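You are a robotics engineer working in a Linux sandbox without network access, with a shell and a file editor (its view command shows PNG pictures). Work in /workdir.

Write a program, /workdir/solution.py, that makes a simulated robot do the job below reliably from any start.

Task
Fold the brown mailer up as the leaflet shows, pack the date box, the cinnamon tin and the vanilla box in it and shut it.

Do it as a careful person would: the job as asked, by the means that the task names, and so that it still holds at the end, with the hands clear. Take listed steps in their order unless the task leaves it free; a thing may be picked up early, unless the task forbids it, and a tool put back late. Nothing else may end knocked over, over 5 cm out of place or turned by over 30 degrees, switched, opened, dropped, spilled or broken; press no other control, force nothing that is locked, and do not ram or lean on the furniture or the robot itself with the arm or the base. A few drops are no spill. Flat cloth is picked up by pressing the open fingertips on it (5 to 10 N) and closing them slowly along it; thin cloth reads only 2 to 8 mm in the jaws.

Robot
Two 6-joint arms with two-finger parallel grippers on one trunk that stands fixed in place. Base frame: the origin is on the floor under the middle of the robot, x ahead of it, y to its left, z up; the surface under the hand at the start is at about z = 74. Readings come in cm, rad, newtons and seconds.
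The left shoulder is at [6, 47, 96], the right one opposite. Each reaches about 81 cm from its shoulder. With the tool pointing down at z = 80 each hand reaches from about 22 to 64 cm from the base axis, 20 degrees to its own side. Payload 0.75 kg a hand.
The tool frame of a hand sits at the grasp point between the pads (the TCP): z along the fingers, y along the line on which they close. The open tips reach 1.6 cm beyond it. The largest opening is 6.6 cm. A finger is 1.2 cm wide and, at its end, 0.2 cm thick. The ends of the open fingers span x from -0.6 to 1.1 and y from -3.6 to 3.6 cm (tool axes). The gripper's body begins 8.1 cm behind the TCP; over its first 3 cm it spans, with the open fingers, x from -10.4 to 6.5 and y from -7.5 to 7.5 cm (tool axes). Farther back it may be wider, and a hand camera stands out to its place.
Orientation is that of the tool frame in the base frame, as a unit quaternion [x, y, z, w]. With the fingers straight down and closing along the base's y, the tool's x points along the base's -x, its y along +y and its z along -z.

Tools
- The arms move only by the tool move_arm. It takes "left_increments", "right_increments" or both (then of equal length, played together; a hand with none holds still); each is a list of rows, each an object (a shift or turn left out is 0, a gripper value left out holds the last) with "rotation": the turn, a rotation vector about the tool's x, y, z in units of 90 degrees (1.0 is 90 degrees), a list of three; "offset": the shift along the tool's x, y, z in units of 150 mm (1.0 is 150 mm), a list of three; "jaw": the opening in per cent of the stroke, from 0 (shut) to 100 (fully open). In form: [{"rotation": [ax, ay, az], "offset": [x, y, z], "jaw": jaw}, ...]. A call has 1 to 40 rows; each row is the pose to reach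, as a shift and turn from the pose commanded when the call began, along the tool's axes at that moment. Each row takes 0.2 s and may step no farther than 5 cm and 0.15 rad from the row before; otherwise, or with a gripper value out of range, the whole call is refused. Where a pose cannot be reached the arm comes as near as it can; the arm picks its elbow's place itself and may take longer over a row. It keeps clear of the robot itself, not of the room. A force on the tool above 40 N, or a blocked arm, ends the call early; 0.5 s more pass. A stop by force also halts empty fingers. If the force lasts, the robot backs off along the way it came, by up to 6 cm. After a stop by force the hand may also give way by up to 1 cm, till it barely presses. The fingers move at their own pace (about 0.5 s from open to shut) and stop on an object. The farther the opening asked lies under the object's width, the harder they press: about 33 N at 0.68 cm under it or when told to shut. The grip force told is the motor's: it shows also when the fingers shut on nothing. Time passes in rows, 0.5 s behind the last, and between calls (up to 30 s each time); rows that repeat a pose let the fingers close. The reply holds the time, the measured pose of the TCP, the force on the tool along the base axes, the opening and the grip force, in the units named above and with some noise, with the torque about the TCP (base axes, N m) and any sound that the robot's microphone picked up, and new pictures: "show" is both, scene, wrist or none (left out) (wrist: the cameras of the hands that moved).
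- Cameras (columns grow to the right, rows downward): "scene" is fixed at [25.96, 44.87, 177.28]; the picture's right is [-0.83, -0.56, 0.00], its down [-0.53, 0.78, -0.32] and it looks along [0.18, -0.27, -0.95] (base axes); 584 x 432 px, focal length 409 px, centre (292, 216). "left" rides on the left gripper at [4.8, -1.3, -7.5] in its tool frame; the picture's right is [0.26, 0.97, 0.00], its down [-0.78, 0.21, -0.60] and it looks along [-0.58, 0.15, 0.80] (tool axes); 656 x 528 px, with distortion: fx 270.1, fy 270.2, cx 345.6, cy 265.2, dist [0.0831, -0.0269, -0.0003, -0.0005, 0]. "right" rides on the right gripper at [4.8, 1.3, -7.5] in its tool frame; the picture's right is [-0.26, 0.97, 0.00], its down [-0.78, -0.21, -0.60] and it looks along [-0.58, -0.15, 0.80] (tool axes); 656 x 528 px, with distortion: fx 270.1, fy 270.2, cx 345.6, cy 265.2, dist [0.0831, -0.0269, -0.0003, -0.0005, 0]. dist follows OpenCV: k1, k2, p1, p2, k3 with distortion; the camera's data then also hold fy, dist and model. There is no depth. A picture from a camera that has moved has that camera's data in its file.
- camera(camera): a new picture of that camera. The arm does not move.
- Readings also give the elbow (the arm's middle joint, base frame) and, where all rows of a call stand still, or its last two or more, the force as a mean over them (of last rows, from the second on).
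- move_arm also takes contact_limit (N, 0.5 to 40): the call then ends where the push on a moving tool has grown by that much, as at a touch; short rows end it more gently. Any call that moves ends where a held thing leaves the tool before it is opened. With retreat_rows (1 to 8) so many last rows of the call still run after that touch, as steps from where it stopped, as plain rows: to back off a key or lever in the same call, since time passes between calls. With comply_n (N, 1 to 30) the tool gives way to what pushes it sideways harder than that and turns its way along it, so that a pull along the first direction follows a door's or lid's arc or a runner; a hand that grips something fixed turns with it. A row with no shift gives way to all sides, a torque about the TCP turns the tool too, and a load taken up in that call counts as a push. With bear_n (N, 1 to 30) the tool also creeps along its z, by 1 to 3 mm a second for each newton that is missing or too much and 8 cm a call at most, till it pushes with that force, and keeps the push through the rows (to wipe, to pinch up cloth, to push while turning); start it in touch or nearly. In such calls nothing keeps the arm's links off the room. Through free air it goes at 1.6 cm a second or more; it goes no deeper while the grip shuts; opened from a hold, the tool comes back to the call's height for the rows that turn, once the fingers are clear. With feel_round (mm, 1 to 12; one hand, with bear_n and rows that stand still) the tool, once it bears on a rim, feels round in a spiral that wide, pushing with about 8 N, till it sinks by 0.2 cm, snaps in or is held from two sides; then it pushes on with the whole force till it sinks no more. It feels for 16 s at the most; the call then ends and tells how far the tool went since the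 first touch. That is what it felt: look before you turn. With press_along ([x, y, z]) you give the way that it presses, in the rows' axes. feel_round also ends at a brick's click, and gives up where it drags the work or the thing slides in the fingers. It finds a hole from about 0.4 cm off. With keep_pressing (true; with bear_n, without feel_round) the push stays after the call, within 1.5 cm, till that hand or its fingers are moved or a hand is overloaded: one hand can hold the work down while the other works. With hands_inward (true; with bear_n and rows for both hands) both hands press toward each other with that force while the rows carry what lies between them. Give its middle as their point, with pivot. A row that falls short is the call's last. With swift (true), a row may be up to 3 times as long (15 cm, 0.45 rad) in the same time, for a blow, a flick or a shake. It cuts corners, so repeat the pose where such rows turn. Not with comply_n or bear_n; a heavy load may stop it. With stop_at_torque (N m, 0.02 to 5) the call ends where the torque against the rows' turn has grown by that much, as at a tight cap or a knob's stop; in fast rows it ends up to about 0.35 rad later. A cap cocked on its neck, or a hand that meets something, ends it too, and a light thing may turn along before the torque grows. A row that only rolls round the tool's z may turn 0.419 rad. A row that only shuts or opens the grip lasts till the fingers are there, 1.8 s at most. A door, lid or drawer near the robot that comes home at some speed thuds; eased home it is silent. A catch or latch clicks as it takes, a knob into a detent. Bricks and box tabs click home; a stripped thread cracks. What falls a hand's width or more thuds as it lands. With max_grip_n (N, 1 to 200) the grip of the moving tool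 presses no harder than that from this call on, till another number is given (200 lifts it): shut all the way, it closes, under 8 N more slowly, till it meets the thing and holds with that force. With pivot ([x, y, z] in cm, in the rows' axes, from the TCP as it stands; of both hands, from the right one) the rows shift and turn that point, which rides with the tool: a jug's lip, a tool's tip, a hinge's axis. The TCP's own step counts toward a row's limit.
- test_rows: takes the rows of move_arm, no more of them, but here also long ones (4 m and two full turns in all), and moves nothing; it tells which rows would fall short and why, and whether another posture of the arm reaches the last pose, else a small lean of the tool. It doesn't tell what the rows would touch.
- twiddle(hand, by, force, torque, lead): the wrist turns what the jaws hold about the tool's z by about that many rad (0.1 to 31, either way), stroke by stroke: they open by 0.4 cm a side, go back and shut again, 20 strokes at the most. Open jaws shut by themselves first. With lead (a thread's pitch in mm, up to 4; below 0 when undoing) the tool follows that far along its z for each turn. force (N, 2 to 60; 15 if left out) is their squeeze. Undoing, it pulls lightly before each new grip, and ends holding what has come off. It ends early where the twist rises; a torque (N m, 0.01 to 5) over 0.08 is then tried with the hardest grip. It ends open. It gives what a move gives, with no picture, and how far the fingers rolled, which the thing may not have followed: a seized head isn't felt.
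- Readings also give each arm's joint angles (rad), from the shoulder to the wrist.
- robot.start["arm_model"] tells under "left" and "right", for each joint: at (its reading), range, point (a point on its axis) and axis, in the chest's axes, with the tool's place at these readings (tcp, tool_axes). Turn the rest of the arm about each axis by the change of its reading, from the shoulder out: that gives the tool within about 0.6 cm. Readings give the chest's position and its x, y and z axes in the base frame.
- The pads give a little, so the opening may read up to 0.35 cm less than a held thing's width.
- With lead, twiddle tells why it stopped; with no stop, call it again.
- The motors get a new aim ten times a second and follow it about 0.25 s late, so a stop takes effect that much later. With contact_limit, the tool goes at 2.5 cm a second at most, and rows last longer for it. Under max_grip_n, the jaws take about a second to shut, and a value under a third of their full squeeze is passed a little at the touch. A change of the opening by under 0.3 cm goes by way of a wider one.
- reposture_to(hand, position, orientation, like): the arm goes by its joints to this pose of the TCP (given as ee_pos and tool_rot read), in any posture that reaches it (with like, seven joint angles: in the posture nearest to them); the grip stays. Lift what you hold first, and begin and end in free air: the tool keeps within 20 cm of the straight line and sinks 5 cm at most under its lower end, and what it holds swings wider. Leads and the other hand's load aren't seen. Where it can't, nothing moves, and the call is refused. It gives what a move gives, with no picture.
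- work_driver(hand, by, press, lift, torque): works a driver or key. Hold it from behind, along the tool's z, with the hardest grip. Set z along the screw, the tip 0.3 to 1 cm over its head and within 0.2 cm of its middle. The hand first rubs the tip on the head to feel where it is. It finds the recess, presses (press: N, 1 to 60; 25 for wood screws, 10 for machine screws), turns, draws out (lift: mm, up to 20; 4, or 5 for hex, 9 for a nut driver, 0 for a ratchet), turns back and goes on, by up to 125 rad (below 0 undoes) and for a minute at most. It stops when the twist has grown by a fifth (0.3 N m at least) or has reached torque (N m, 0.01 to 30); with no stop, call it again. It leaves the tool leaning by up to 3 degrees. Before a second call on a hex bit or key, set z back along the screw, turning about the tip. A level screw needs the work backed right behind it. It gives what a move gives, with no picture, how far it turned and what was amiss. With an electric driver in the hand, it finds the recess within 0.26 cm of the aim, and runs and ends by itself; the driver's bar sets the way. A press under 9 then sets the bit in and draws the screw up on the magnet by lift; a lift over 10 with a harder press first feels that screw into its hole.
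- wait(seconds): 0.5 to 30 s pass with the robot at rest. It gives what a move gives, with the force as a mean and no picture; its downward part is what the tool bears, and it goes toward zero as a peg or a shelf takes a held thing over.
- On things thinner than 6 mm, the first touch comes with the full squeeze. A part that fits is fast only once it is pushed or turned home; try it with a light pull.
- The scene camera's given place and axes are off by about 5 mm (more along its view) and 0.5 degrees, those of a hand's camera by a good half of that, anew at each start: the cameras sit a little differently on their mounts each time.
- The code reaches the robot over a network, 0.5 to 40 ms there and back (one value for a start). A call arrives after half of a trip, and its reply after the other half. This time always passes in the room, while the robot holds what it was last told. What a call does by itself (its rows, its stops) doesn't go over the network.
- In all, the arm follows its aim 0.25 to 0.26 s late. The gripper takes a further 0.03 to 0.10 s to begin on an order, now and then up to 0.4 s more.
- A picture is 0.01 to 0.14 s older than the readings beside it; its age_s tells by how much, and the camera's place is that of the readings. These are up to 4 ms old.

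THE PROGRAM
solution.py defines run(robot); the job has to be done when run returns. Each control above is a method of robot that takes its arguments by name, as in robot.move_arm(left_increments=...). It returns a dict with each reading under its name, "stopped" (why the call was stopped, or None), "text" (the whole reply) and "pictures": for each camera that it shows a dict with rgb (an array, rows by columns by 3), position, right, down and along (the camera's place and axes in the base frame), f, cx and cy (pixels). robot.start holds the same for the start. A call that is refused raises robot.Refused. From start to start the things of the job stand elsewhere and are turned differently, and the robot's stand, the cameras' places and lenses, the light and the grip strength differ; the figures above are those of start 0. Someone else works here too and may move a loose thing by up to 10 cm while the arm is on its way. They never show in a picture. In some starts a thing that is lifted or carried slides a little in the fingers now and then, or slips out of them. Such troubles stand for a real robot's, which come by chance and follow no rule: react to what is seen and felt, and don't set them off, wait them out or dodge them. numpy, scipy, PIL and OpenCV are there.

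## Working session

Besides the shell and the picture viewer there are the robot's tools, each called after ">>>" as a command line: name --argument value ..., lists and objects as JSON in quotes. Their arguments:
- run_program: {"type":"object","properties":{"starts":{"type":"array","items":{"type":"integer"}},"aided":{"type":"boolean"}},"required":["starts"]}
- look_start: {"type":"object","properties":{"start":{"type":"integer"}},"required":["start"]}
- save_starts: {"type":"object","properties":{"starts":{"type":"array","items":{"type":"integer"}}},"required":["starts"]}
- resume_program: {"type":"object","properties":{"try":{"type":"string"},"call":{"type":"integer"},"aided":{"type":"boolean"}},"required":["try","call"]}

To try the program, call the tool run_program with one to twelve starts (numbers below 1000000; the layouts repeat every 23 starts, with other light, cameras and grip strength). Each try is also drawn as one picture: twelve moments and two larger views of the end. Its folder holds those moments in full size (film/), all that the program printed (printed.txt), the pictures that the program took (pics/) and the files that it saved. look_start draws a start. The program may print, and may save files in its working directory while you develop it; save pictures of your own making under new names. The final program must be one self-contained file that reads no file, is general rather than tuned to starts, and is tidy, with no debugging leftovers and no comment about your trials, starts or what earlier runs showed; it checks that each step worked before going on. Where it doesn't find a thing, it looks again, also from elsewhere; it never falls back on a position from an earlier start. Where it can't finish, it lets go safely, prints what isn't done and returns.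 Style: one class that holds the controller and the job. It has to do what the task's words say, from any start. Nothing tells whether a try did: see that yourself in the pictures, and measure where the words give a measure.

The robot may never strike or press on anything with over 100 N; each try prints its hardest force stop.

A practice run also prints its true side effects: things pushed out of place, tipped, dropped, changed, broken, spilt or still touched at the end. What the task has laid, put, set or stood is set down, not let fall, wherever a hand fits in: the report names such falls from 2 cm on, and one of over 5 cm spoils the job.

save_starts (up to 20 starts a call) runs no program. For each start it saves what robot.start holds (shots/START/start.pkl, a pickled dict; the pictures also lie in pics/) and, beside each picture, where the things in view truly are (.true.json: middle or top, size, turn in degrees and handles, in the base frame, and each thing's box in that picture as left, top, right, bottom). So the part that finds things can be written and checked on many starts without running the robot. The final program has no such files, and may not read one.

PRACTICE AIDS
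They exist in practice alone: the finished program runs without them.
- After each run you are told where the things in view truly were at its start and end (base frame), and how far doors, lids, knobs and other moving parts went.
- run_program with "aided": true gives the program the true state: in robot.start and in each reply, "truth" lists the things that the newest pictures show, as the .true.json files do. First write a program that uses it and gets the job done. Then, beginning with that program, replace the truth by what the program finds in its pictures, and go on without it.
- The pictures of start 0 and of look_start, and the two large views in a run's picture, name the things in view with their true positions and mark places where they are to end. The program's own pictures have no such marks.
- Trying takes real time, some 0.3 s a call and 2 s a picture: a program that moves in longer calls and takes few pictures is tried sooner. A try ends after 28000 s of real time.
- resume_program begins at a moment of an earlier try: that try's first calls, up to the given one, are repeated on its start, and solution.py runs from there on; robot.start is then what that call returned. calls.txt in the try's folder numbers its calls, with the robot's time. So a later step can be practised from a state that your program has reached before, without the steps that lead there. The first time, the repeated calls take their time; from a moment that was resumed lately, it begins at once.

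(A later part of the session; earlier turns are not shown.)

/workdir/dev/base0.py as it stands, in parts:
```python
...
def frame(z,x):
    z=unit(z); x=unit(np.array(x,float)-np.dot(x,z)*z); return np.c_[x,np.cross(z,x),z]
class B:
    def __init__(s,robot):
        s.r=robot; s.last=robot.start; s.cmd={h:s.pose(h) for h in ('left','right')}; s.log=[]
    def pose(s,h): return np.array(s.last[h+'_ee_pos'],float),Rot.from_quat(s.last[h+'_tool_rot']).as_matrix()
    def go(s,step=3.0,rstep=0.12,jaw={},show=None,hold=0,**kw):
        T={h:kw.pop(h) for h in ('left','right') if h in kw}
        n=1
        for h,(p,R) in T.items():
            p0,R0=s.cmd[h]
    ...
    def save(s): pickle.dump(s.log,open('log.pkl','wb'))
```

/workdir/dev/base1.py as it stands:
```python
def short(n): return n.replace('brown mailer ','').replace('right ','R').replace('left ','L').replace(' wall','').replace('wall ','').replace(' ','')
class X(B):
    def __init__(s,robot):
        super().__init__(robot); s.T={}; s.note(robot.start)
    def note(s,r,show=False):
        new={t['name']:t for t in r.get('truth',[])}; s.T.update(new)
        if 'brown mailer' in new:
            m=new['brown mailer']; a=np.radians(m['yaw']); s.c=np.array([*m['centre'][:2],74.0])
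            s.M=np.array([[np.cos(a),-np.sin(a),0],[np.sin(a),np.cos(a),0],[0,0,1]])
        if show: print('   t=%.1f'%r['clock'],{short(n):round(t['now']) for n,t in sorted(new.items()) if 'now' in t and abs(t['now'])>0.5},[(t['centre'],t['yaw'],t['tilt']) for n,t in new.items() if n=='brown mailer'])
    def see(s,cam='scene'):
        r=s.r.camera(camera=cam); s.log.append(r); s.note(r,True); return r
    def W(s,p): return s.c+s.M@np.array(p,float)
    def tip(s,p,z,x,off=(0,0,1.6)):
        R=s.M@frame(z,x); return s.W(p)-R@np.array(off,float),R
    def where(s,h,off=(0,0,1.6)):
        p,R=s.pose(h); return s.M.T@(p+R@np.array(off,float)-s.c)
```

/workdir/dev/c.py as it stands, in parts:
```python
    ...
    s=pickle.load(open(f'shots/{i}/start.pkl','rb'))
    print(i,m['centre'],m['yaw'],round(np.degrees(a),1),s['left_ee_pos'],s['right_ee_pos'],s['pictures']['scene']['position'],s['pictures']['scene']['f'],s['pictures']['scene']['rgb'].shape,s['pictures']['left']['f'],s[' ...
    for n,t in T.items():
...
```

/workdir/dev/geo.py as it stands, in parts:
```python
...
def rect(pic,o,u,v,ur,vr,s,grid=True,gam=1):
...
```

>>> run_program --starts '[1]' --aided true

```text
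start 1: the program crashed; ended at 10 s after 8 calls; force stops 0; side effects: kit box is still touched; cinnamon tin is still touched; picture: runs/006_start1/film.png
truly, at the start (base frame, cm): brown mailer middle [34.6, 19.7, 74.1], turned -80.0 degrees; date box middle [52.7, -15.7, 76.4], turned 149.0 degrees; brown mailer inside top [35.0, 19.8, 74.3], turned -80.0 degrees; cinnamon tin middle [48.8, -23.3, 76.4], turned 153.0 degrees; vanilla box middle [45.2, -30.1, 76.4], turned 156.0 degrees; brown mailer right inner wall middle [38.5, -1.8, 74.1], turned to 0.0 degrees (shut 90.0, open 0.0); brown mailer right wall top middle [37.8, 2.0, 74.1], turned to 0.0 degrees (shut 90.0, open 0.0); brown mailer right outer wall middle [37.1, 6.0, 74.1], turned to -0.0 degrees (shut 90.0, open 0.0); brown mailer front wall middle [25.0, 18.0, 74.1], turned to 0.0 degrees (shut 90.0, open 0.0); brown mailer right front ear middle [27.4, 5.4, 74.1], turned to -0.0 degrees (shut 90.0, open 0.0); goods board middle [49.0, -22.8, 74.8], turned 152.0 degrees; brown mailer back wall middle [44.2, 21.5, 74.1], turned to -0.0 degrees (shut 90.0, open 0.0); brown mailer right back ear middle [46.4, 8.9, 74.1], turned to 0.0 degrees (shut 90.0, open 0.0); brown mailer left front ear middle [22.8, 30.5, 74.1], turned to -0.0 degrees (shut 90.0, open 0.0); brown mailer left outer wall middle [32.1, 33.5, 74.1], turned to 0.0 degrees (shut 90.0, open 0.0); brown mailer left back ear middle [41.8, 34.0, 74.1], turned to 0.0 degrees (shut 90.0, open 0.0)
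truly, at the end (base frame, cm): brown mailer middle [34.6, 19.6, 74.1], turned -80.0 degrees; date box middle [52.7, -15.7, 76.4], turned 149.0 degrees; brown mailer inside top [35.0, 19.7, 74.3], turned -80.0 degrees; cinnamon tin middle [49.5, -22.9, 76.4], turned 152.0 degrees; vanilla box middle [45.2, -30.1, 76.4], turned 156.0 degrees; brown mailer right inner wall middle [38.6, -1.9, 74.2], turned to -0.0 degrees (shut 90.0, open 0.0); brown mailer back wall middle [44.3, 21.4, 74.1], turned to 0.0 degrees (shut 90.0, open 0.0); brown mailer front wall middle [25.0, 17.9, 74.2], turned to 0.0 degrees (shut 90.0, open 0.0); brown mailer right wall top middle [37.9, 2.0, 74.2], turned to -0.0 degrees (shut 90.0, open 0.0); brown mailer left outer wall middle [32.1, 33.4, 74.1], turned to 0.0 degrees (shut 90.0, open 0.0); brown mailer right outer wall middle [37.2, 5.9, 74.1], turned to 0.0 degrees (shut 90.0, open 0.0); brown mailer left back ear middle [41.8, 33.9, 74.1], turned to 0.0 degrees (shut 90.0, open 0.0); brown mailer left front ear middle [22.8, 30.5, 74.2], turned to 0.0 degrees (shut 90.0, open 0.0); brown mailer right back ear middle [46.4, 8.8, 74.1], turned to 0.0 degrees (shut 90.0, open 0.0); brown mailer right front ear middle [27.4, 5.4, 74.2], turned to 0.0 degrees (shut 90.0, open 0.0); goods board middle [49.0, -22.8, 74.8], turned 152.0 degrees
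truly, parts that move: brown mailer right inner wall turns from 90 (shut) to 0 (open) degrees: 0 at the start, 0 to 0 on the way, -0 at the end; brown mailer right wall top turns from 90 (shut) to 0 (open) degrees: 0 at the start, 0 to 0 on the way, -0 at the end; brown mailer right outer wall turns from 90 (shut) to 0 (open) degrees: -0 at the start, -0 to -0 on the way, 0 at the end; brown mailer front wall turns from 90 (shut) to 0 (open) degrees: 0 at the start, 0 to 0 on the way, 0 at the end; brown mailer right front ear turns from 90 (shut) to 0 (open) degrees: -0 at the start, -0 to -0 on the way, 0 at the end; brown mailer back wall turns from 90 (shut) to 0 (open) degrees: -0 at the start, -0 to -0 on the way, 0 at the end; brown mailer right back ear turns from 90 (shut) to 0 (open) degrees: 0 at the start, 0 to 0 on the way, 0 at the end; brown mailer left front ear turns from 90 (shut) to 0 (open) degrees: -0 at the start, -0 to -0 on the way, 0 at the end
 -0.47  0.57] [-0.69 -0.53 -0.54] F [0.8, -0.5, 1.8] w 0.01 None
1 right cmd [39.57 -8.5  83.13] err [0.08 0.39 0.62] [ 0.39 -0.59  0.63] F [-0.3, 0.8, 1.3] w 0.0 None
2 left cmd [34.52 20.15 77.83] err [ 0.19 -0.5   0.55] [-0.81 -0.38 -0.22] F [0.2, 0.1, 0.9] w 0.01 None
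2 right cmd [39.57 -8.5  77.48] err [-0.    0.3   0.62] [ 0.49 -0.44  0.08] F [-0.2, 0.0, 1.6] w 0.0 None
2 [0.55 0.1  2.85] [27.2   0.06  2.98]
3 left cmd [34.52 20.15 76.83] err [ 0.2  -0.48  0.57] [-0.81 -0.36 -0.1 ] F [0.4, -0.1, 1.3] w 0.01 None
3 right cmd [39.57 -8.5  76.48] err [-0.05  0.24  0.69] [ 0.3  -0.37 -0.15] F [-1.8, -1.1, 5.4] w 0.0 None
1 [0.53 0.12 1.87] [27.25  0.    2.04]
4 left cmd [34.52 20.15 76.33] err [ 0.13 -0.42  0.39] [-0.61 -0.1  -0.02] F [0.0, 0.3, 0.5] w 0.01 None
4 right cmd [39.57 -8.5  75.98] err [0.16 0.36 1.21] [ 0.66 -0.75 -0.41] F [-4.9, -3.3, 13.9] w 0.0 None
0.5 [0.46 0.05 1.19] [27.17  0.24  2.07]
5 left cmd [34.52 20.15 75.83] err [ 0.15 -0.43  0.48] [-0.6  -0.23 -0.12] F [-0.1, 0.4, 1.4] w 0.01 None
5 right cmd [39.57 -8.5  75.48] err [0.47 0.55 1.71] [ 0.99 -1.16 -0.41] F [-7.2, -3.5, 19.5] w 0.0 None
0 [0.47 0.07 0.78] [27.03  0.59  2.07]
6 left cmd [34.52 20.15 75.33] err [ 0.12 -0.43  0.61] [-0.71 -0.24 -0.12] F [-2.6, 1.1, 4.9] w 0.01 None
6 right cmd [39.57 -8.5  74.98] err [0.68 0.69 2.25] [ 1.38 -1.82 -0.44] F [-7.0, -5.1, 24.2] w 0.0 None
-0.5 [0.47 0.04 0.41] [26.92  0.84  2.12]
7 left cmd [34.52 20.15 74.83] err [ 0.17 -0.48  1.08] [-0.96 -0.14 -0.13] F [-5.6, 6.3, 19.1] w 0.01 None
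7 right cmd [39.57 -8.5  74.98] err [0.72 0.72 2.23] [ 1.48 -2.16 -0.24] F [-5.5, -3.0, 22.3] w 0.0 None
-1 [0.53 0.08 0.39] [26.9   0.88  2.1 ]
Traceback (most recent call last):
  File "solution.py", line 66, in run
    b.see('right'); b.see()
    ~~~~~^^^^^^^^^
  File "solution.py", line 52, in see
    r=s.r.camera(camera=cam); s.log.append(r); s.note(r,True); return r
                                               ~~~~~~^^^^^^^^
  File "solution.py", line 50, in note
    if show: print('   t=%.1f'%r['clock'],{short(n):round(t['now']) for n,t in sorted(new.items()) if 'now' in t and abs(t['now'])>0.5},[(t['centre'],t['yaw'],t['tilt']) for n,t in new.items() if n=='brown mailer'])
                               ~^^^^^^^^^
KeyError: 'clock'
```

```bash
cd /workdir && sed -i "s/'   t=%.1f'%r\['clock'\]/'   t=%.1f'%s.last['clock']/" dev/base1.py && cat >> dev/base1.py <<'E'
    def sync(s,h,k=1.0):
        p,R=s.pose(h); s.cmd[h]=(p,R)
E
cat dev/base0.py dev/base1.py > solution.py; cat >> solution.py <<'E'
def run(robot):
    b=X(robot)
    zl,xl=[0.3,0,-1],[0,-1,0]
    zr=[-0.8,0,-1]; xr=[0,0,-1]
    b.go(left=b.tip([0,0,8],zl,xl),right=b.tip([27.5,0,8],zr,xr),jaw={'left':0,'right':0})
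    b.go(left=b.tip([0,0,2],zl,xl),right=b.tip([27.5,0,2],zr,xr)); b.sync('left'); b.sync('right')
    for z in (1,0.5,0,-0.3):
        b.go(left=b.tip([0,0,z+0.3],zl,xl),right=b.tip([27.5,0,z+0.1],zr,xr),hold=2); print(z,b.where('left'),b.where('right'))
    b.see('right'); b.see()
    for u in (26.5,26,25.5,25,24.5):
        b.go(right=b.tip([u,0,-0.1],zr,xr),hold=2); print(u,b.where('right'))
    b.see('right'); b.see()
    for a in (5,10,15,20,30,40,50):
        a=np.radians(a); b.go(right=b.tip([10.3+14.2*np.cos(a),0,0.3+14.2*np.sin(a)],zr,xr),hold=2,step=1); print(b.where('right')); b.see()
    b.see('right')
    b.go(right=b.tip([28,0,8],zr,xr),hold=2,step=1); b.see(); b.last=robot.wait(seconds=5); b.see()
    b.save()
E
```

```text
(no output)
```

>>> run_program --starts '[1]' --aided true

```text
start 1: the program ran to its end; ended at 34 s after 34 calls; force stops 0; side effects: kit box is still touched; picture: runs/007_start1/film.png
truly, at the start (base frame, cm): brown mailer middle [34.6, 19.7, 74.1], turned -80.0 degrees; date box middle [52.7, -15.7, 76.4], turned 149.0 degrees; brown mailer inside top [35.0, 19.8, 74.3], turned -80.0 degrees; cinnamon tin middle [48.8, -23.3, 76.4], turned 153.0 degrees; vanilla box middle [45.2, -30.1, 76.4], turned 156.0 degrees; brown mailer right inner wall middle [38.5, -1.8, 74.1], turned to 0.0 degrees (shut 90.0, open 0.0); brown mailer right wall top middle [37.8, 2.0, 74.1], turned to 0.0 degrees (shut 90.0, open 0.0); brown mailer right outer wall middle [37.1, 6.0, 74.1], turned to -0.0 degrees (shut 90.0, open 0.0); brown mailer front wall middle [25.0, 18.0, 74.1], turned to 0.0 degrees (shut 90.0, open 0.0); brown mailer right front ear middle [27.4, 5.4, 74.1], turned to -0.0 degrees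 (shut 90.0, open 0.0); goods board middle [49.0, -22.8, 74.8], turned 152.0 degrees; brown mailer back wall middle [44.2, 21.5, 74.1], turned to -0.0 degrees (shut 90.0, open 0.0); brown mailer right back ear middle [46.4, 8.9, 74.1], turned to 0.0 degrees (shut 90.0, open 0.0); brown mailer left front ear middle [22.8, 30.5, 74.1], turned to -0.0 degrees (shut 90.0, open 0.0); brown mailer left outer wall middle [32.1, 33.5, 74.1], turned to 0.0 degrees (shut 90.0, open 0.0); brown mailer left back ear middle [41.8, 34.0, 74.1], turned to 0.0 degrees (shut 90.0, open 0.0)
truly, at the end (base frame, cm): brown mailer middle [34.6, 19.6, 74.1], turned -80.0 degrees; date box middle [52.7, -15.7, 76.4], turned 149.0 degrees; brown mailer inside top [35.0, 19.7, 74.3], turned -80.0 degrees; cinnamon tin middle [48.8, -23.3, 76.4], turned 153.0 degrees; vanilla box middle [45.2, -30.1, 76.4], turned 156.0 degrees; brown mailer back wall middle [44.3, 21.4, 74.1], turned to 0.0 degrees (shut 90.0, open 0.0); brown mailer front wall middle [25.0, 17.9, 74.1], turned to 0.0 degrees (shut 90.0, open 0.0); brown mailer right inner wall middle [38.6, -1.9, 74.2], turned to 0.0 degrees (shut 90.0, open 0.0); brown mailer right wall top middle [37.9, 2.0, 74.2], turned to -0.0 degrees (shut 90.0, open 0.0); brown mailer left outer wall middle [32.1, 33.4, 74.1], turned to 0.0 degrees (shut 90.0, open 0.0); brown mailer right outer wall middle [37.2, 5.9, 74.2], turned to 0.0 degrees (shut 90.0, open 0.0); brown mailer left back ear middle [41.9, 33.9, 74.2], turned to 0.0 degrees (shut 90.0, open 0.0); brown mailer left front ear middle [22.8, 30.5, 74.2], turned to 0.0 degrees (shut 90.0, open 0.0); brown mailer right back ear middle [46.5, 8.8, 74.2], turned to 0.0 degrees (shut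 90.0, open 0.0); brown mailer right front ear middle [27.4, 5.4, 74.2], turned to 0.0 degrees (shut 90.0, open 0.0); brown mailer left wall top middle [31.4, 37.3, 74.2], turned to -0.0 degrees (shut 90.0, open 0.0)
truly, parts that move: brown mailer right inner wall turns from 90 (shut) to 0 (open) degrees: 0 at the start, 0 to 0 on the way, 0 at the end; brown mailer right wall top turns from 90 (shut) to 0 (open) degrees: 0 at the start, 0 to 0 on the way, -0 at the end; brown mailer right outer wall turns from 90 (shut) to 0 (open) degrees: -0 at the start, -0 to -0 on the way, 0 at the end; brown mailer front wall turns from 90 (shut) to 0 (open) degrees: 0 at the start, 0 to 0 on the way, 0 at the end; brown mailer right front ear turns from 90 (shut) to 0 (open) degrees: -0 at the start, -0 to -0 on the way, 0 at the end; brown mailer back wall turns from 90 (shut) to 0 (open) degrees: -0 at the start, -0 to -0 on the way, 0 at the end; brown mailer right back ear turns from 90 (shut) to 0 (open) degrees: 0 at the start, 0 to 0 on the way, 0 at the end; brown mailer left front ear turns from 90 (shut) to 0 (open) degrees: -0 at the start, -0 to -0 on the way, 0 at the end
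 0.34] F [-5.8, 5.2, 18.0] w 0.01 None
6 right cmd [39.55 -8.37 75.05] err [0.07 0.04 0.97] [0.84 0.25 0.3 ] F [-11.1, -13.3, 19.9] w 0.0 None
-0.3 [0.05 0.16 0.37] [27.46  0.07  0.79]
   t=9.2 {} [([34.6, 19.7, 74.1], -80.0, 0)]
   t=9.2 {} [([34.6, 19.7, 74.1], -80.0, 0)]
9 right cmd [39.38 -7.38 75.15] err [ 0.62 -0.61  0.88] [ 0.81  0.23 -0.14] F [-10.9, -15.4, 19.4] w 0.0 None
26.5 [27.19  0.51  0.8 ]
10 right cmd [39.29 -6.89 75.15] err [ 0.98 -0.81  0.89] [ 0.79  0.2  -0.58] F [-10.1, -15.6, 18.5] w 0.0 None
26 [26.95  0.83  0.8 ]
11 right cmd [39.2  -6.4  75.15] err [ 1.27 -1.11  0.9 ] [ 0.89 -0.06 -1.03] F [-9.4, -14.8, 18.1] w 0.0 None
25.5 [26.8   1.08  0.82]
12 right cmd [39.11 -5.9  75.15] err [ 1.6  -1.26  0.89] [ 0.91 -0.26 -1.44] F [-8.5, -16.7, 18.0] w 0.0 None
25 [26.5   1.39  0.81]
13 right cmd [39.03 -5.41 75.15] err [ 1.94 -1.37  0.92] [ 0.9  -0.49 -1.78] F [-6.0, -14.6, 17.3] w 0.0 None
24.5 [26.17  1.72  0.83]
   t=14.9 {} [([34.6, 19.7, 74.1], -80.0, 0)]
   t=14.9 {} [([34.6, 19.7, 74.1], -80.0, 0)]
16 right cmd [39.02 -5.36 76.79] err [ 0.8  -0.48 -0.69] [-0.11 -0.13 -0.58] F [-0.3, -1.9, -0.4] w 0.0 None
[25.06  0.72  0.85]
   t=16.3 {} [([34.6, 19.7, 74.1], -80.0, 0)]
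18 right cmd [38.99 -5.2  78.02] err [ 0.31 -0.34 -1.28] [-0.57  0.49 -0.26] F [0.7, 0.6, -2.4] w 0.0 None
[24.68  0.24  1.48]
   t=17.7 {} [([34.6, 19.7, 74.1], -80.0, 0)]
20 right cmd [38.94 -4.94 79.22] err [ 0.27 -0.39 -1.33] [-0.6   0.52 -0.34] F [0.7, 0.4, -2.4] w 0.0 None
[24.46  0.19  2.63]
   t=19.0 {} [([34.6, 19.7, 74.1], -80.0, 0)]
22 right cmd [38.88 -4.57 80.41] err [ 0.15 -0.52 -1.53] [-0.8   0.68 -0.37] F [0.1, -0.5, -2.3] w 0.0 None
[24.2   0.05  3.62]
   t=20.4 {} [([34.6, 19.7, 74.1], -80.0, 0)]
24 right cmd [38.7  -3.54 82.65] err [ 0.14 -0.4  -1.54] [-0.87  0.7  -0.19] F [0.3, -0.2, -1.5] w 0.0 None
[23.03  0.06  5.85]
   t=21.9 {} [([34.6, 19.7, 74.1], -80.0, 0)]
26 right cmd [38.45 -2.14 84.68] err [ 0.29 -0.49 -1.59] [-0.87  0.7  -0.19] F [0.3, -0.8, -1.7] w 0.0 None
[21.73  0.18  7.83]
   t=23.5 {} [([34.6, 19.7, 74.1], -80.0, 0)]
28 right cmd [38.15 -0.42 86.43] err [ 0.29 -0.4  -1.63] [-1.03  0.68 -0.18] F [0.0, 0.2, -1.0] w 0.0 None
[19.9   0.2   9.54]
   t=25.0 {} [([34.6, 19.7, 74.1], -80.0, 0)]
   t=25.0 {} [([34.6, 19.7, 74.1], -80.0, 0)]
31 right cmd [39.64 -8.86 83.25] err [ 0.12  0.11 -1.1 ] [-0.32  0.51 -0.01] F [1.8, 1.7, -1.4] w 0.0 None
   t=28.0 {} [([34.6, 19.7, 74.1], -80.0, 0)]
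   t=33.6 {} [([34.6, 19.6, 74.1], -80.0, 0)]
```

```bash
cd /workdir && cut -c1-130 runs/007*/printed.txt | tail -n +5 | head -42
```

```text
3 left cmd [34.52 20.15 76.83] err [ 0.06 -0.02 -0.21] [ 0.09 -0.05 -0.14] F [1.1, -0.8, 1.5] w 0.01 None
3 right cmd [39.55 -8.37 76.35] err [-0.04  0.04 -0.08] [-0.02  0.07  0.09] F [-2.0, -1.8, 1.4] w 0.0 None
1 [0.03 0.06 1.09] [27.46 -0.04  1.02]
4 left cmd [34.52 20.15 76.33] err [ 0.1   0.02 -0.19] [0.05 0.14 0.42] F [0.0, -1.0, 1.0] w 0.01 None
4 right cmd [39.55 -8.37 75.85] err [0.   0.05 0.23] [ 0.3  -0.05  0.03] F [-3.7, -3.7, 6.4] w 0.0 None
0.5 [-0.    0.1   0.61] [27.45  0.01  0.84]
5 left cmd [34.52 20.15 75.83] err [ 0.14 -0.01  0.1 ] [-0.04 -0.11  0.34] F [-0.8, 1.9, 7.0] w 0.01 None
5 right cmd [39.55 -8.37 75.35] err [0.03 0.04 0.72] [0.67 0.11 0.17] F [-8.4, -9.9, 14.4] w 0.0 None
0 [0.04 0.14 0.4 ] [27.45  0.03  0.83]
6 left cmd [34.52 20.15 75.53] err [ 0.16 -0.01  0.37] [-0.27 -0.13  0.34] F [-5.8, 5.2, 18.0] w 0.01 None
6 right cmd [39.55 -8.37 75.05] err [0.07 0.04 0.97] [0.84 0.25 0.3 ] F [-11.1, -13.3, 19.9] w 0.0 None
-0.3 [0.05 0.16 0.37] [27.46  0.07  0.79]
   t=9.2 {} [([34.6, 19.7, 74.1], -80.0, 0)]
   t=9.2 {} [([34.6, 19.7, 74.1], -80.0, 0)]
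9 right cmd [39.38 -7.38 75.15] err [ 0.62 -0.61  0.88] [ 0.81  0.23 -0.14] F [-10.9, -15.4, 19.4] w 0.0 None
26.5 [27.19  0.51  0.8 ]
10 right cmd [39.29 -6.89 75.15] err [ 0.98 -0.81  0.89] [ 0.79  0.2  -0.58] F [-10.1, -15.6, 18.5] w 0.0 None
26 [26.95  0.83  0.8 ]
11 right cmd [39.2  -6.4  75.15] err [ 1.27 -1.11  0.9 ] [ 0.89 -0.06 -1.03] F [-9.4, -14.8, 18.1] w 0.0 None
25.5 [26.8   1.08  0.82]
12 right cmd [39.11 -5.9  75.15] err [ 1.6  -1.26  0.89] [ 0.91 -0.26 -1.44] F [-8.5, -16.7, 18.0] w 0.0 None
25 [26.5   1.39  0.81]
13 right cmd [39.03 -5.41 75.15] err [ 1.94 -1.37  0.92] [ 0.9  -0.49 -1.78] F [-6.0, -14.6, 17.3] w 0.0 None
24.5 [26.17  1.72  0.83]
   t=14.9 {} [([34.6, 19.7, 74.1], -80.0, 0)]
   t=14.9 {} [([34.6, 19.7, 74.1], -80.0, 0)]
16 right cmd [39.02 -5.36 76.79] err [ 0.8  -0.48 -0.69] [-0.11 -0.13 -0.58] F [-0.3, -1.9, -0.4] w 0.0 None
[25.06  0.72  0.85]
   t=16.3 {} [([34.6, 19.7, 74.1], -80.0, 0)]
18 right cmd [38.99 -5.2  78.02] err [ 0.31 -0.34 -1.28] [-0.57  0.49 -0.26] F [0.7, 0.6, -2.4] w 0.0 None
[24.68  0.24  1.48]
   t=17.7 {} [([34.6, 19.7, 74.1], -80.0, 0)]
20 right cmd [38.94 -4.94 79.22] err [ 0.27 -0.39 -1.33] [-0.6   0.52 -0.34] F [0.7, 0.4, -2.4] w 0.0 None
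[24.46  0.19  2.63]
   t=19.0 {} [([34.6, 19.7, 74.1], -80.0, 0)]
22 right cmd [38.88 -4.57 80.41] err [ 0.15 -0.52 -1.53] [-0.8   0.68 -0.37] F [0.1, -0.5, -2.3] w 0.0 None
[24.2   0.05  3.62]
   t=20.4 {} [([34.6, 19.7, 74.1], -80.0, 0)]
24 right cmd [38.7  -3.54 82.65] err [ 0.14 -0.4  -1.54] [-0.87  0.7  -0.19] F [0.3, -0.2, -1.5] w 0.0 None
[23.03  0.06  5.85]
   t=21.9 {} [([34.6, 19.7, 74.1], -80.0, 0)]
26 right cmd [38.45 -2.14 84.68] err [ 0.29 -0.49 -1.59] [-0.87  0.7  -0.19] F [0.3, -0.8, -1.7] w 0.0 None
```

```bash
cd /workdir && cat >> dev/base1.py <<'E'
    def rel(s,h,d,**kw):
        p,R=s.cmd[h]; return s.go(**{h:(p+s.M@np.array(d,float),R)},**kw)
E
sed -i "s/^                print(len(s.log),h,'cmd'.*$/                if s.verbose or s.last['stopped']: print(len(s.log),h,'err',p-s.cmd[h][0],'F',s.last[h+'_wrist_force'],'w',s.last[h+'_width'],s.last['stopped'])/; s/^class B:/class B:\n    verbose=False/" dev/base0.py
cat dev/base0.py dev/base1.py > solution.py; cat >> solution.py <<'E'
def run(robot):
    b=X(robot)
    zl,xl=[0.3,0,-1],[0,-1,0]
    zr=[-1.2,0,-1]; xr=[0,-1,0]
    R=frame(zr,xr); off=(0,-3.45*np.sign(R[2,1]),1.6)
    def rep(t): print(t,b.where('right',off),b.M.T@b.last['right_wrist_force'],b.where('left'))
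    b.go(left=b.tip([0,0,8],zl,xl),right=b.tip([27.5,0,8],zr,xr,off),jaw={'left':0,'right':100})
    b.go(left=b.tip([0,0,2],zl,xl),right=b.tip([27.5,0,2],zr,xr,off)); b.sync('left'); b.sync('right')
    b.go(left=b.tip([0,0,0.1],zl,xl),step=0.5)
    for k in range(12):
        z0=b.where('right',off)[2]
        b.rel('right',[0,0,-0.25],hold=1); rep('down')
        if k>1 and z0-b.where('right',off)[2]<0.08 and b.last['right_wrist_force'][2]>3: break
    b.rel('right',[0,0,0.3],hold=1); rep('ease')
    for k in range(8):
        b.rel('right',[-0.5,0,0],hold=1); rep('in')
    b.see('right'); b.see()
    for k in range(8):
        b.rel('right',[-0.1,0,0.6],hold=1); rep('up'); b.see()
    b.see('right')
    b.save()
E
```

```text
(no output)
```

>>> run_program --starts '[1]' --aided true

```text
start 1: the program ran to its end; ended at 29 s after 40 calls; force stops 0; side effects: kit box is still touched; kit box right inner is still touched; picture: runs/008_start1/film.png
truly, at the start (base frame, cm): brown mailer middle [34.6, 19.7, 74.1], turned -80.0 degrees; date box middle [52.7, -15.7, 76.4], turned 149.0 degrees; brown mailer inside top [35.0, 19.8, 74.3], turned -80.0 degrees; cinnamon tin middle [48.8, -23.3, 76.4], turned 153.0 degrees; vanilla box middle [45.2, -30.1, 76.4], turned 156.0 degrees; brown mailer right inner wall middle [38.5, -1.8, 74.1], turned to 0.0 degrees (shut 90.0, open 0.0); brown mailer right wall top middle [37.8, 2.0, 74.1], turned to 0.0 degrees (shut 90.0, open 0.0); brown mailer right outer wall middle [37.1, 6.0, 74.1], turned to -0.0 degrees (shut 90.0, open 0.0); brown mailer front wall middle [25.0, 18.0, 74.1], turned to 0.0 degrees (shut 90.0, open 0.0); brown mailer right front ear middle [27.4, 5.4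, 74.1], turned to -0.0 degrees (shut 90.0, open 0.0); goods board middle [49.0, -22.8, 74.8], turned 152.0 degrees; brown mailer back wall middle [44.2, 21.5, 74.1], turned to -0.0 degrees (shut 90.0, open 0.0); brown mailer right back ear middle [46.4, 8.9, 74.1], turned to 0.0 degrees (shut 90.0, open 0.0); brown mailer left front ear middle [22.8, 30.5, 74.1], turned to -0.0 degrees (shut 90.0, open 0.0); brown mailer left outer wall middle [32.1, 33.5, 74.1], turned to 0.0 degrees (shut 90.0, open 0.0); brown mailer left back ear middle [41.8, 34.0, 74.1], turned to 0.0 degrees (shut 90.0, open 0.0)
truly, at the end (base frame, cm): brown mailer middle [34.7, 19.9, 74.1], turned -79.0 degrees; date box middle [52.7, -15.7, 76.4], turned 149.0 degrees; brown mailer inside top [35.1, 20.0, 74.3], turned -79.0 degrees; cinnamon tin middle [48.8, -23.3, 76.4], turned 153.0 degrees; vanilla box middle [45.2, -30.1, 76.4], turned 156.0 degrees; brown mailer right inner wall middle [38.8, -1.3, 75.9], turned to 12.2 degrees (shut 90.0, open 0.0); brown mailer right wall top middle [38.1, 2.2, 74.3], turned to 12.2 degrees (shut 90.0, open 0.0); brown mailer front wall middle [25.1, 18.0, 74.2], turned to 0.0 degrees (shut 90.0, open 0.0); brown mailer back wall middle [44.3, 21.8, 74.1], turned to 0.0 degrees (shut 90.0, open 0.0); brown mailer right outer wall middle [37.4, 6.1, 74.2], turned to 0.6 degrees (shut 90.0, open 0.0); brown mailer left outer wall middle [32.0, 33.6, 74.2], turned to 0.1 degrees (shut 90.0, open 0.0); brown mailer left front ear middle [22.8, 30.6, 74.2], turned to 0.0 degrees (shut 90.0, open 0.0); brown mailer left back ear middle [41.7, 34.3, 74.2], turned to 0.0 degrees (shut 90.0, open 0.0); brown mailer right back ear middle [46.6, 9.2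, 74.2], turned to 0.0 degrees (shut 90.0, open 0.0); brown mailer right front ear middle [27.6, 5.5, 74.2], turned to 0.0 degrees (shut 90.0, open 0.0); brown mailer left wall top middle [31.2, 37.5, 74.2], turned to -0.0 degrees (shut 90.0, open 0.0)
truly, parts that move: brown mailer right inner wall turns from 90 (shut) to 0 (open) degrees: 0 at the start, 0 to 12.2 on the way, 12.2 at the end; brown mailer right wall top turns from 90 (shut) to 0 (open) degrees: 0 at the start, 0 to 12.2 on the way, 12.2 at the end; brown mailer right outer wall turns from 90 (shut) to 0 (open) degrees: -0 at the start, -0 to 0.7 on the way, 0.6 at the end; brown mailer front wall turns from 90 (shut) to 0 (open) degrees: 0 at the start, 0 to 0.1 on the way, 0 at the end; brown mailer right front ear turns from 90 (shut) to 0 (open) degrees: -0 at the start, -0 to -0 on the way, 0 at the end; brown mailer back wall turns from 90 (shut) to 0 (open) degrees: -0 at the start, -0 to -0 on the way, 0 at the end; brown mailer right back ear turns from 90 (shut) to 0 (open) degrees: 0 at the start, 0 to 0 on the way, 0 at the end; brown mailer left front ear turns from 90 (shut) to 0 (open) degrees: -0 at the start, -0 to -0 on the way, 0 at the end
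down [27.28 -0.25  2.05] [ 0.5 -1.2  1.2] [ 0.16 -0.03  0.38]
down [27.28 -0.3   1.79] [-0.14 -1.4   0.7 ] [ 0.16 -0.03  0.38]
down [27.29 -0.27  1.61] [ 0.74 -1.55  1.9 ] [ 0.16 -0.03  0.38]
down [27.31 -0.27  1.31] [ 0.68 -3.06  1.  ] [ 0.16 -0.03  0.38]
down [27.31 -0.25  1.07] [ 1.49 -2.5   0.7 ] [ 0.16 -0.03  0.38]
down [27.27 -0.21  0.81] [ 1.87 -2.06  1.8 ] [ 0.16 -0.03  0.38]
down [27.27 -0.15  0.62] [ 1.26 -2.05  2.  ] [ 0.17 -0.04  0.38]
down [27.26 -0.19  0.36] [ 1.24 -2.76  1.3 ] [ 0.17 -0.04  0.38]
down [27.22 -0.13  0.35] [ 2.29 -3.15  6.  ] [ 0.16 -0.02  0.38]
ease [27.22 -0.12  0.35] [ 0.74 -2.16  3.4 ] [ 0.16 -0.02  0.38]
in [27.2   0.01  0.32] [ 2.94 -4.07  3.9 ] [ 0.16 -0.02  0.38]
in [26.61  0.    0.39] [ 2.3  -1.93  1.6 ] [ 0.17 -0.03  0.38]
in [26.36  0.25  0.33] [ 2.42 -1.85  2.1 ] [ 0.17 -0.03  0.38]
in [26.08  0.4   0.35] [ 4.08 -3.36  3.9 ] [ 0.17 -0.02  0.38]
in [25.69  0.54  0.36] [ 4.94 -2.5   4.7 ] [ 0.17 -0.02  0.38]
in [25.46  0.6   0.35] [ 9.01 -6.46  7.4 ] [ 0.16 -0.    0.37]
in [25.41  0.7   0.34] [12.32 -7.86  8.1 ] [0.15 0.03 0.38]
in [25.3   0.93  0.35] [13.44 -7.85  8.8 ] [0.11 0.09 0.38]
   t=21.5 {} [([34.7, 19.9, 74.1], -79.0, 0)]
   t=21.5 {} [([34.7, 19.9, 74.1], -79.0, 0)]
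up [25.47  0.37  0.34] [12.02 -6.31  6.4 ] [ 0.27 -0.03  0.38]
   t=22.4 {} [([34.7, 19.9, 74.1], -79.0, 0)]
up [25.49  0.36  0.35] [ 8.6  -2.39  2.7 ] [ 0.27 -0.03  0.38]
   t=23.4 {} [([34.7, 19.9, 74.1], -79.0, 0)]
up [25.49  0.36  0.47] [ 5.96  1.29 -2.1 ] [ 0.27 -0.03  0.39]
   t=24.3 {} [([34.7, 19.9, 74.1], -79.0, 0)]
up [25.47  0.36  0.97] [ 7.63 -0.06 -1.6 ] [ 0.27 -0.03  0.39]
   t=25.3 {'Rinner': 2, 'Router': 1, 'Rtop': 2} [([34.7, 19.9, 74.1], -79.0, 0)]
up [25.37  0.38  1.61] [ 7.71 -0.68 -1.9 ] [ 0.26 -0.02  0.39]
   t=26.2 {'Rinner': 5, 'Rtop': 5} [([34.7, 19.9, 74.1], -79.0, 0)]
up [25.22  0.39  2.27] [ 5.93 -0.44 -1.  ] [ 0.26 -0.02  0.39]
   t=27.2 {'Rinner': 8, 'Rtop': 7} [([34.7, 19.9, 74.1], -79.0, 0)]
up [25.04  0.36  2.95] [ 7.14 -0.98 -1.1 ] [ 0.26 -0.02  0.39]
   t=28.1 {'Rinner': 10, 'Rtop': 10} [([34.7, 19.9, 74.1], -79.0, 0)]
up [24.81  0.36  3.55] [ 5.96 -0.24 -0.8 ] [ 0.26 -0.02  0.39]
   t=29.1 {'Rinner': 12, 'Router': 1, 'Rtop': 12} [([34.7, 19.9, 74.1], -79.0, 0)]
   t=29.1 {'Rinner': 12, 'Router': 1, 'Rtop': 12} [([34.7, 19.9, 74.1], -79.0, 0)]
```

```bash
cd /workdir && cat dev/base0.py dev/base1.py > solution.py; cat >> solution.py <<'E'
def run(robot):
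    b=X(robot); b.last=robot.wait(seconds=0.5); b.see()
    zr=[-1.2,0,-1]; xr=[0,-1,0]
    R=frame(zr,xr); off=(0,-3.45*np.sign(R[2,1]),1.6)
    def rep(t): print(t,b.where('right',off),b.M.T@b.last['right_wrist_force'])
    b.rel('right',[-1.2,0,2],step=0.5); rep('up'); b.see()
    b.rel('right',[4,0,0],step=0.5); rep('off'); b.see()
    b.last=robot.wait(seconds=5); b.see()
    b.go(right=b.tip([27,0,1.2],zr,xr,off)); b.sync('right'); b.go(right=b.tip([27,0,0.6],zr,xr,off));rep('low')
    b.go(right=b.tip([23,0,0.8],zr,xr,off),step=1);rep('under'); b.see()
    for a in (60,90,120,150):
        for t in np.linspace(20,a,4):
            t=np.radians(t); b.go(right=b.tip([18+5*np.cos(t),0,0.5+5*np.sin(t)],zr,xr,off),step=1)
        rep(a); b.see()
        b.go(right=b.tip([25,0,3],zr,xr,off),step=2); b.see()
        b.go(right=b.tip([24,0,1],zr,xr,off),step=2)
    b.last=robot.wait(seconds=20); b.see()
    b.save()
E
```

```text
(no output)
```

>>> resume_program --try "runs/008_start1" --call 40 --aided true

```text
start 1: the program ran to its end; ended at 90 s after 46 calls; force stops 0; side effects: kit box is still touched; picture: runs/009_start1/film.png
truly, at the start (base frame, cm): brown mailer middle [34.6, 19.7, 74.1], turned -80.0 degrees; date box middle [52.7, -15.7, 76.4], turned 149.0 degrees; brown mailer inside top [35.0, 19.8, 74.3], turned -80.0 degrees; cinnamon tin middle [48.8, -23.3, 76.4], turned 153.0 degrees; vanilla box middle [45.2, -30.1, 76.4], turned 156.0 degrees; brown mailer right inner wall middle [38.5, -1.8, 74.1], turned to 0.0 degrees (shut 90.0, open 0.0); brown mailer right wall top middle [37.8, 2.0, 74.1], turned to 0.0 degrees (shut 90.0, open 0.0); brown mailer right outer wall middle [37.1, 6.0, 74.1], turned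 to -0.0 degrees (shut 90.0, open 0.0); brown mailer front wall middle [25.0, 18.0, 74.1], turned to 0.0 degrees (shut 90.0, open 0.0); brown mailer right front ear middle [27.4, 5.4, 74.1], turned to -0.0 degrees (shut 90.0, open 0.0); goods board middle [49.0, -22.8, 74.8], turned 152.0 degrees; brown mailer back wall middle [44.2, 21.5, 74.1], turned to -0.0 degrees (shut 90.0, open 0.0); brown mailer right back ear middle [46.4, 8.9, 74.1], turned to 0.0 degrees (shut 90.0, open 0.0); brown mailer left front ear middle [22.8, 30.5, 74.1], turned to -0.0 degrees (shut 90.0, open 0.0); brown mailer left outer wall middle [32.1, 33.5, 74.1], turned to 0.0 degrees (shut 90.0, open 0.0); brown mailer left back ear middle [41.8, 34.0, 74.1], turned to 0.0 degrees (shut 90.0, open 0.0)
truly, at the end (base frame, cm): brown mailer middle [35.1, 20.5, 74.1], turned -76.0 degrees; date box middle [52.7, -15.7, 76.4], turned 149.0 degrees; brown mailer inside top [35.5, 20.6, 74.3], turned -76.0 degrees; cinnamon tin middle [48.8, -23.3, 76.4], turned 153.0 degrees; vanilla box middle [45.2, -30.1, 76.4], turned 156.0 degrees; brown mailer right inner wall middle [40.4, -0.1, 77.7], turned to 6.9 degrees (shut 90.0, open 0.0); brown mailer right wall top middle [39.5, 3.3, 75.9], turned to 8.0 degrees (shut 90.0, open 0.0); brown mailer right outer wall middle [38.6, 7.0, 75.0], turned to 12.6 degrees (shut 90.0, open 0.0); brown mailer front wall middle [25.7, 18.1, 74.2], turned to 0.1 degrees (shut 90.0, open 0.0); brown mailer back wall middle [44.6, 22.9, 74.1], turned to 0.0 degrees (shut 90.0, open 0.0); brown mailer left outer wall middle [31.6, 34.0, 74.2], turned to 0.2 degrees (shut 90.0, open 0.0); brown mailer right front ear middle [28.9, 5.7, 74.2], turned to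 0.0 degrees (shut 90.0, open 0.0); brown mailer right back ear middle [47.7, 10.5, 74.2], turned to 0.0 degrees (shut 90.0, open 0.0); brown mailer left front ear middle [22.6, 30.4, 74.2], turned to 0.0 degrees (shut 90.0, open 0.0); brown mailer left back ear middle [41.3, 35.2, 74.2], turned to 0.0 degrees (shut 90.0, open 0.0); brown mailer left wall top middle [30.7, 37.9, 74.2], turned to -0.1 degrees (shut 90.0, open 0.0)
truly, parts that move: brown mailer right inner wall turns from 90 (shut) to 0 (open) degrees: 0 at the start, 0 to 21.1 on the way, 6.9 at the end; brown mailer right wall top turns from 90 (shut) to 0 (open) degrees: 0 at the start, 0 to 23.4 on the way, 8 at the end; brown mailer right outer wall turns from 90 (shut) to 0 (open) degrees: -0 at the start, -0 to 32.7 on the way, 12.6 at the end; brown mailer front wall turns from 90 (shut) to 0 (open) degrees: 0 at the start, 0 to 0.1 on the way, 0.1 at the end; brown mailer right front ear turns from 90 (shut) to 0 (open) degrees: -0 at the start, -0 to -0 on the way, 0 at the end; brown mailer back wall turns from 90 (shut) to 0 (open) degrees: -0 at the start, -0 to -0 on the way, 0 at the end; brown mailer right back ear turns from 90 (shut) to 0 (open) degrees: 0 at the start, 0 to 0 on the way, 0 at the end; brown mailer left front ear turns from 90 (shut) to 0 (open) degrees: -0 at the start, -0 to -0 on the way, 0 at the end
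   t=30.2 {'Rinner': 11, 'Router': 2, 'Rtop': 11} [([34.7, 19.9, 74.1], -79.0, 0)]
up [23.33  0.38  5.77] [4.37 1.49 0.4 ]
   t=31.7 {'Rinner': 21, 'Router': 1, 'Rtop': 23} [([34.7, 19.9, 74.1], -79.0, 0)]
off [25.46 -0.6   6.1 ] [-1.    3.25 -1.6 ]
   t=33.9 {'Rinner': 4, 'Rtop': 5} [([34.7, 19.9, 74.1], -79.0, 0)]
   t=39.4 {'Rinner': 4, 'Rtop': 5} [([34.7, 19.9, 74.1], -79.0, 0)]
low [26.82 -0.29  0.58] [ 0.61 -3.17  1.  ]
under [23.26  0.06  0.66] [ 2.17 -2.97  0.4 ]
   t=42.8 {'Rinner': 7, 'Router': 1, 'Rtop': 8} [([34.7, 19.9, 74.1], -79.0, 0)]
60 [21.27 -0.22  3.  ] [ 2.02  0.42 -3.2 ]
   t=46.6 {'Rinner': 11, 'Router': 9, 'Rtop': 13} [([34.7, 19.9, 74.1], -79.0, 0)]
   t=47.7 {'Rinner': 7, 'Router': 1, 'Rtop': 8} [([34.7, 19.9, 74.1], -79.0, 0)]
90 [18.79  0.44  4.91] [ 4.67 -3.25  0.2 ]
   t=53.0 {'Rinner': 11, 'Router': 25, 'Rtop': 14} [([34.7, 19.9, 74.1], -79.0, 0)]
   t=54.4 {'Rinner': 7, 'Router': 8, 'Rtop': 8} [([34.7, 19.9, 74.1], -79.0, 0)]
120 [16.93  1.08  4.44] [ 3.48 -1.49 -0.4 ]
   t=59.6 {'Rinner': 7, 'Router': 33, 'Rtop': 10} [([34.8, 20.0, 74.1], -78.0, 0)]
   t=61.2 {'Rinner': 7, 'Router': 12, 'Rtop': 8} [([34.8, 20.0, 74.1], -78.0, 0)]
150 [15.78  1.57  2.52] [15.22 -6.81  6.5 ]
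   t=67.1 {'Rinner': 11, 'Router': 24, 'Rtop': 11} [([35.1, 20.5, 74.1], -75.0, 0)]
   t=68.9 {'Rinner': 7, 'Router': 13, 'Rtop': 8} [([35.1, 20.5, 74.1], -76.0, 0)]
   t=90.4 {'Rinner': 7, 'Router': 13, 'Rtop': 8} [([35.1, 20.5, 74.1], -76.0, 0)]
```

```bash
cd /workdir
cat > dev/kin.py <<'E'
import numpy as np
from scipy.spatial.transform import Rotation as Rot
ACT=[0,1,3,4,5,6]
def rotm(a,t):
    K=np.array([[0,-a[2],a[1]],[a[2],0,-a[0]],[-a[1],a[0],0]]); return np.eye(3)+np.sin(t)*K+(1-np.cos(t))*K@K
class Kin:
    def __init__(s,start,h):
        m=start['arm_model'][h]; c=np.array(start['chest position'])
        s.at=np.array(m['at'])[ACT]; s.pt=np.array(m['point'])[ACT]+[0,0,96]; s.ax=np.array(m['axis'])[ACT]; s.ax/=np.linalg.norm(s.ax,axis=1)[:,None]
        s.tcp=np.array(m['tcp'])+[0,0,96]; s.R0=Rot.from_matrix(np.array(m['tool_axes']).T).as_matrix(); s.rng=np.array(m['range'])[ACT]
    def fk(s,q,full=False):
        R=np.eye(3); t=np.zeros(3); P=[];A=[]
        for i in range(6):
            P.append(R@s.pt[i]+t); A.append(R@s.ax[i])
            Q=rotm(s.ax[i],q[i]-s.at[i]); t=R@(s.pt[i]-Q@s.pt[i])+t; R=R@Q
        p=R@s.tcp+t
        if full: return p,R@s.R0,np.array(P),np.array(A)
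        return p,R@s.R0
    def ik(s,p,R,q):
        q=np.array(q,float)
        for it in range(30):
            p0,R0,P,A=s.fk(q,True); e=np.r_[p-p0,20*Rot.from_matrix(R@R0.T).as_rotvec()]
            if np.abs(e).max()<1e-4: break
            J=np.vstack([np.cross(A,p0-P).T,20*A.T]); d=np.linalg.solve(J.T@J+1e-2*np.eye(6),J.T@e)
            q=q+d*min(1,0.4/np.abs(d).max())
        return q
E
python3 - <<'E'
import sys,pickle; sys.path.insert(0,'dev')
from kin import *
np.set_printoptions(precision=3,suppress=True,linewidth=200)
for run,st in (('004_start0',0),('005_start1',1)):
    S=pickle.load(open(f'shots/{st}/start.pkl','rb')); L=pickle.load(open(f'runs/{run}/log.pkl','rb'))
    for h in ('left','right'):
        K=Kin(S,h); E=[]
        for r in L:
            if h+'_ee_pos' not in r: continue
            p,R=K.fk(np.array(r[h+'_joint angles'])[ACT]); E.append(np.r_[p-r[h+'_ee_pos'],np.degrees(Rot.from_matrix(R@Rot.from_quat(r[h+'_tool_rot']).as_matrix().T).as_rotvec())])
        print(run,h,np.mean(E,0),np.std(E,0))
        p,R,P,A=K.fk(np.zeros(6),True); print(p,P.ravel(),A.ravel(),R.ravel())
E
python3 - <<'E'
import sys,pickle; sys.path.insert(0,'/workdir/dev')
from geo import *
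ims=[]
for i in range(23):
    S=pickle.load(open(f'/workdir/shots/{i}/start.pkl','rb'))
    im=rect(S['pictures']['scene'],[0,0,74],[0,-1,0],[1,0,0],(-65,50),(0,90),2.8,grid=False)
    for x in range(0,90,10): cv2.line(im,(0,int((90-x)*2.8)),(8 if x!=20 else 400,int((90-x)*2.8)),(0,255,255),1)
    cv2.line(im,(int(65*2.8),0),(int(65*2.8),300),(0,255,255),1)
    cv2.putText(im,str(i),(10,20),0,0.7,(0,255,255),2); ims.append(im)
ims.append(im*0)
cv2.imwrite('/workdir/dev/v.png',np.vstack([np.hstack(ims[r*6:r*6+6]) for r in range(4)]))
E
```

```text
004_start0 left [-0.004 -0.014  0.018 -0.013 -0.043 -0.027] [0.023 0.028 0.032 0.055 0.032 0.054]
[ 11.951  47.    175.978] [  6.     47.     91.2     6.     47.     96.     11.956  47.002 126.004  11.961  46.996 146.004  11.959  47.001 156.004  11.956  46.999 166.476] [ 0.  0. -1. -0.  1.  0. -0.  1.  0.  0.  0. -1.  0.  1. -0.  0. -0. -1.] [ 1.     0.001 -0.001 -0.001  1.     0.     0.001 -0.     1.   ]
004_start0 right [ 0.015 -0.021  0.013  0.026 -0.015  0.009] [0.024 0.023 0.039 0.036 0.052 0.008]
[ 11.948 -47.005 175.973] [  6.    -47.     91.19    6.    -47.     96.     11.958 -47.003 126.     11.953 -47.001 145.999  11.96  -47.    155.998  11.956 -47.    166.47 ] [ 0.  0.  1.  0.  1.  0.  0.  1.  0.  0.  0.  1.  0.  1. -0. -0.  0.  1.] [ 1.    -0.001 -0.001  0.001  1.    -0.     0.001  0.     1.   ]
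005_start1 left [ 0.01   0.005  0.012 -0.007 -0.019  0.072] [0.026 0.02  0.03  0.025 0.06  0.07 ]
[ 11.941  46.997 175.976] [  6.     47.     91.2     6.     47.     96.     11.956  46.999 126.002  11.958  47.    145.995  11.949  47.006 156.002  11.953  47.006 166.484] [ 0.  0. -1.  0.  1.  0.  0.  1. -0.  0. -0. -1.  0.  1. -0.  0. -0. -1.] [ 1.     0.001 -0.001 -0.001  1.     0.     0.001 -0.     1.   ]
005_start1 right [-0.    -0.009 -0.037 -0.023  0.01   0.015] [0.033 0.012 0.042 0.053 0.068 0.075]
[ 11.94  -47.    175.971] [  6.    -47.     91.2     6.    -47.     96.     11.954 -46.994 125.998  11.955 -46.999 146.002  11.951 -46.994 155.997  11.946 -47.002 166.469] [ 0.  0.  1. -0.  1.  0. -0.  1. -0. -0. -0.  1. -0.  1.  0. -0.  0.  1.] [ 1.    -0.001 -0.001  0.001  1.     0.     0.001 -0.     1.   ]
```

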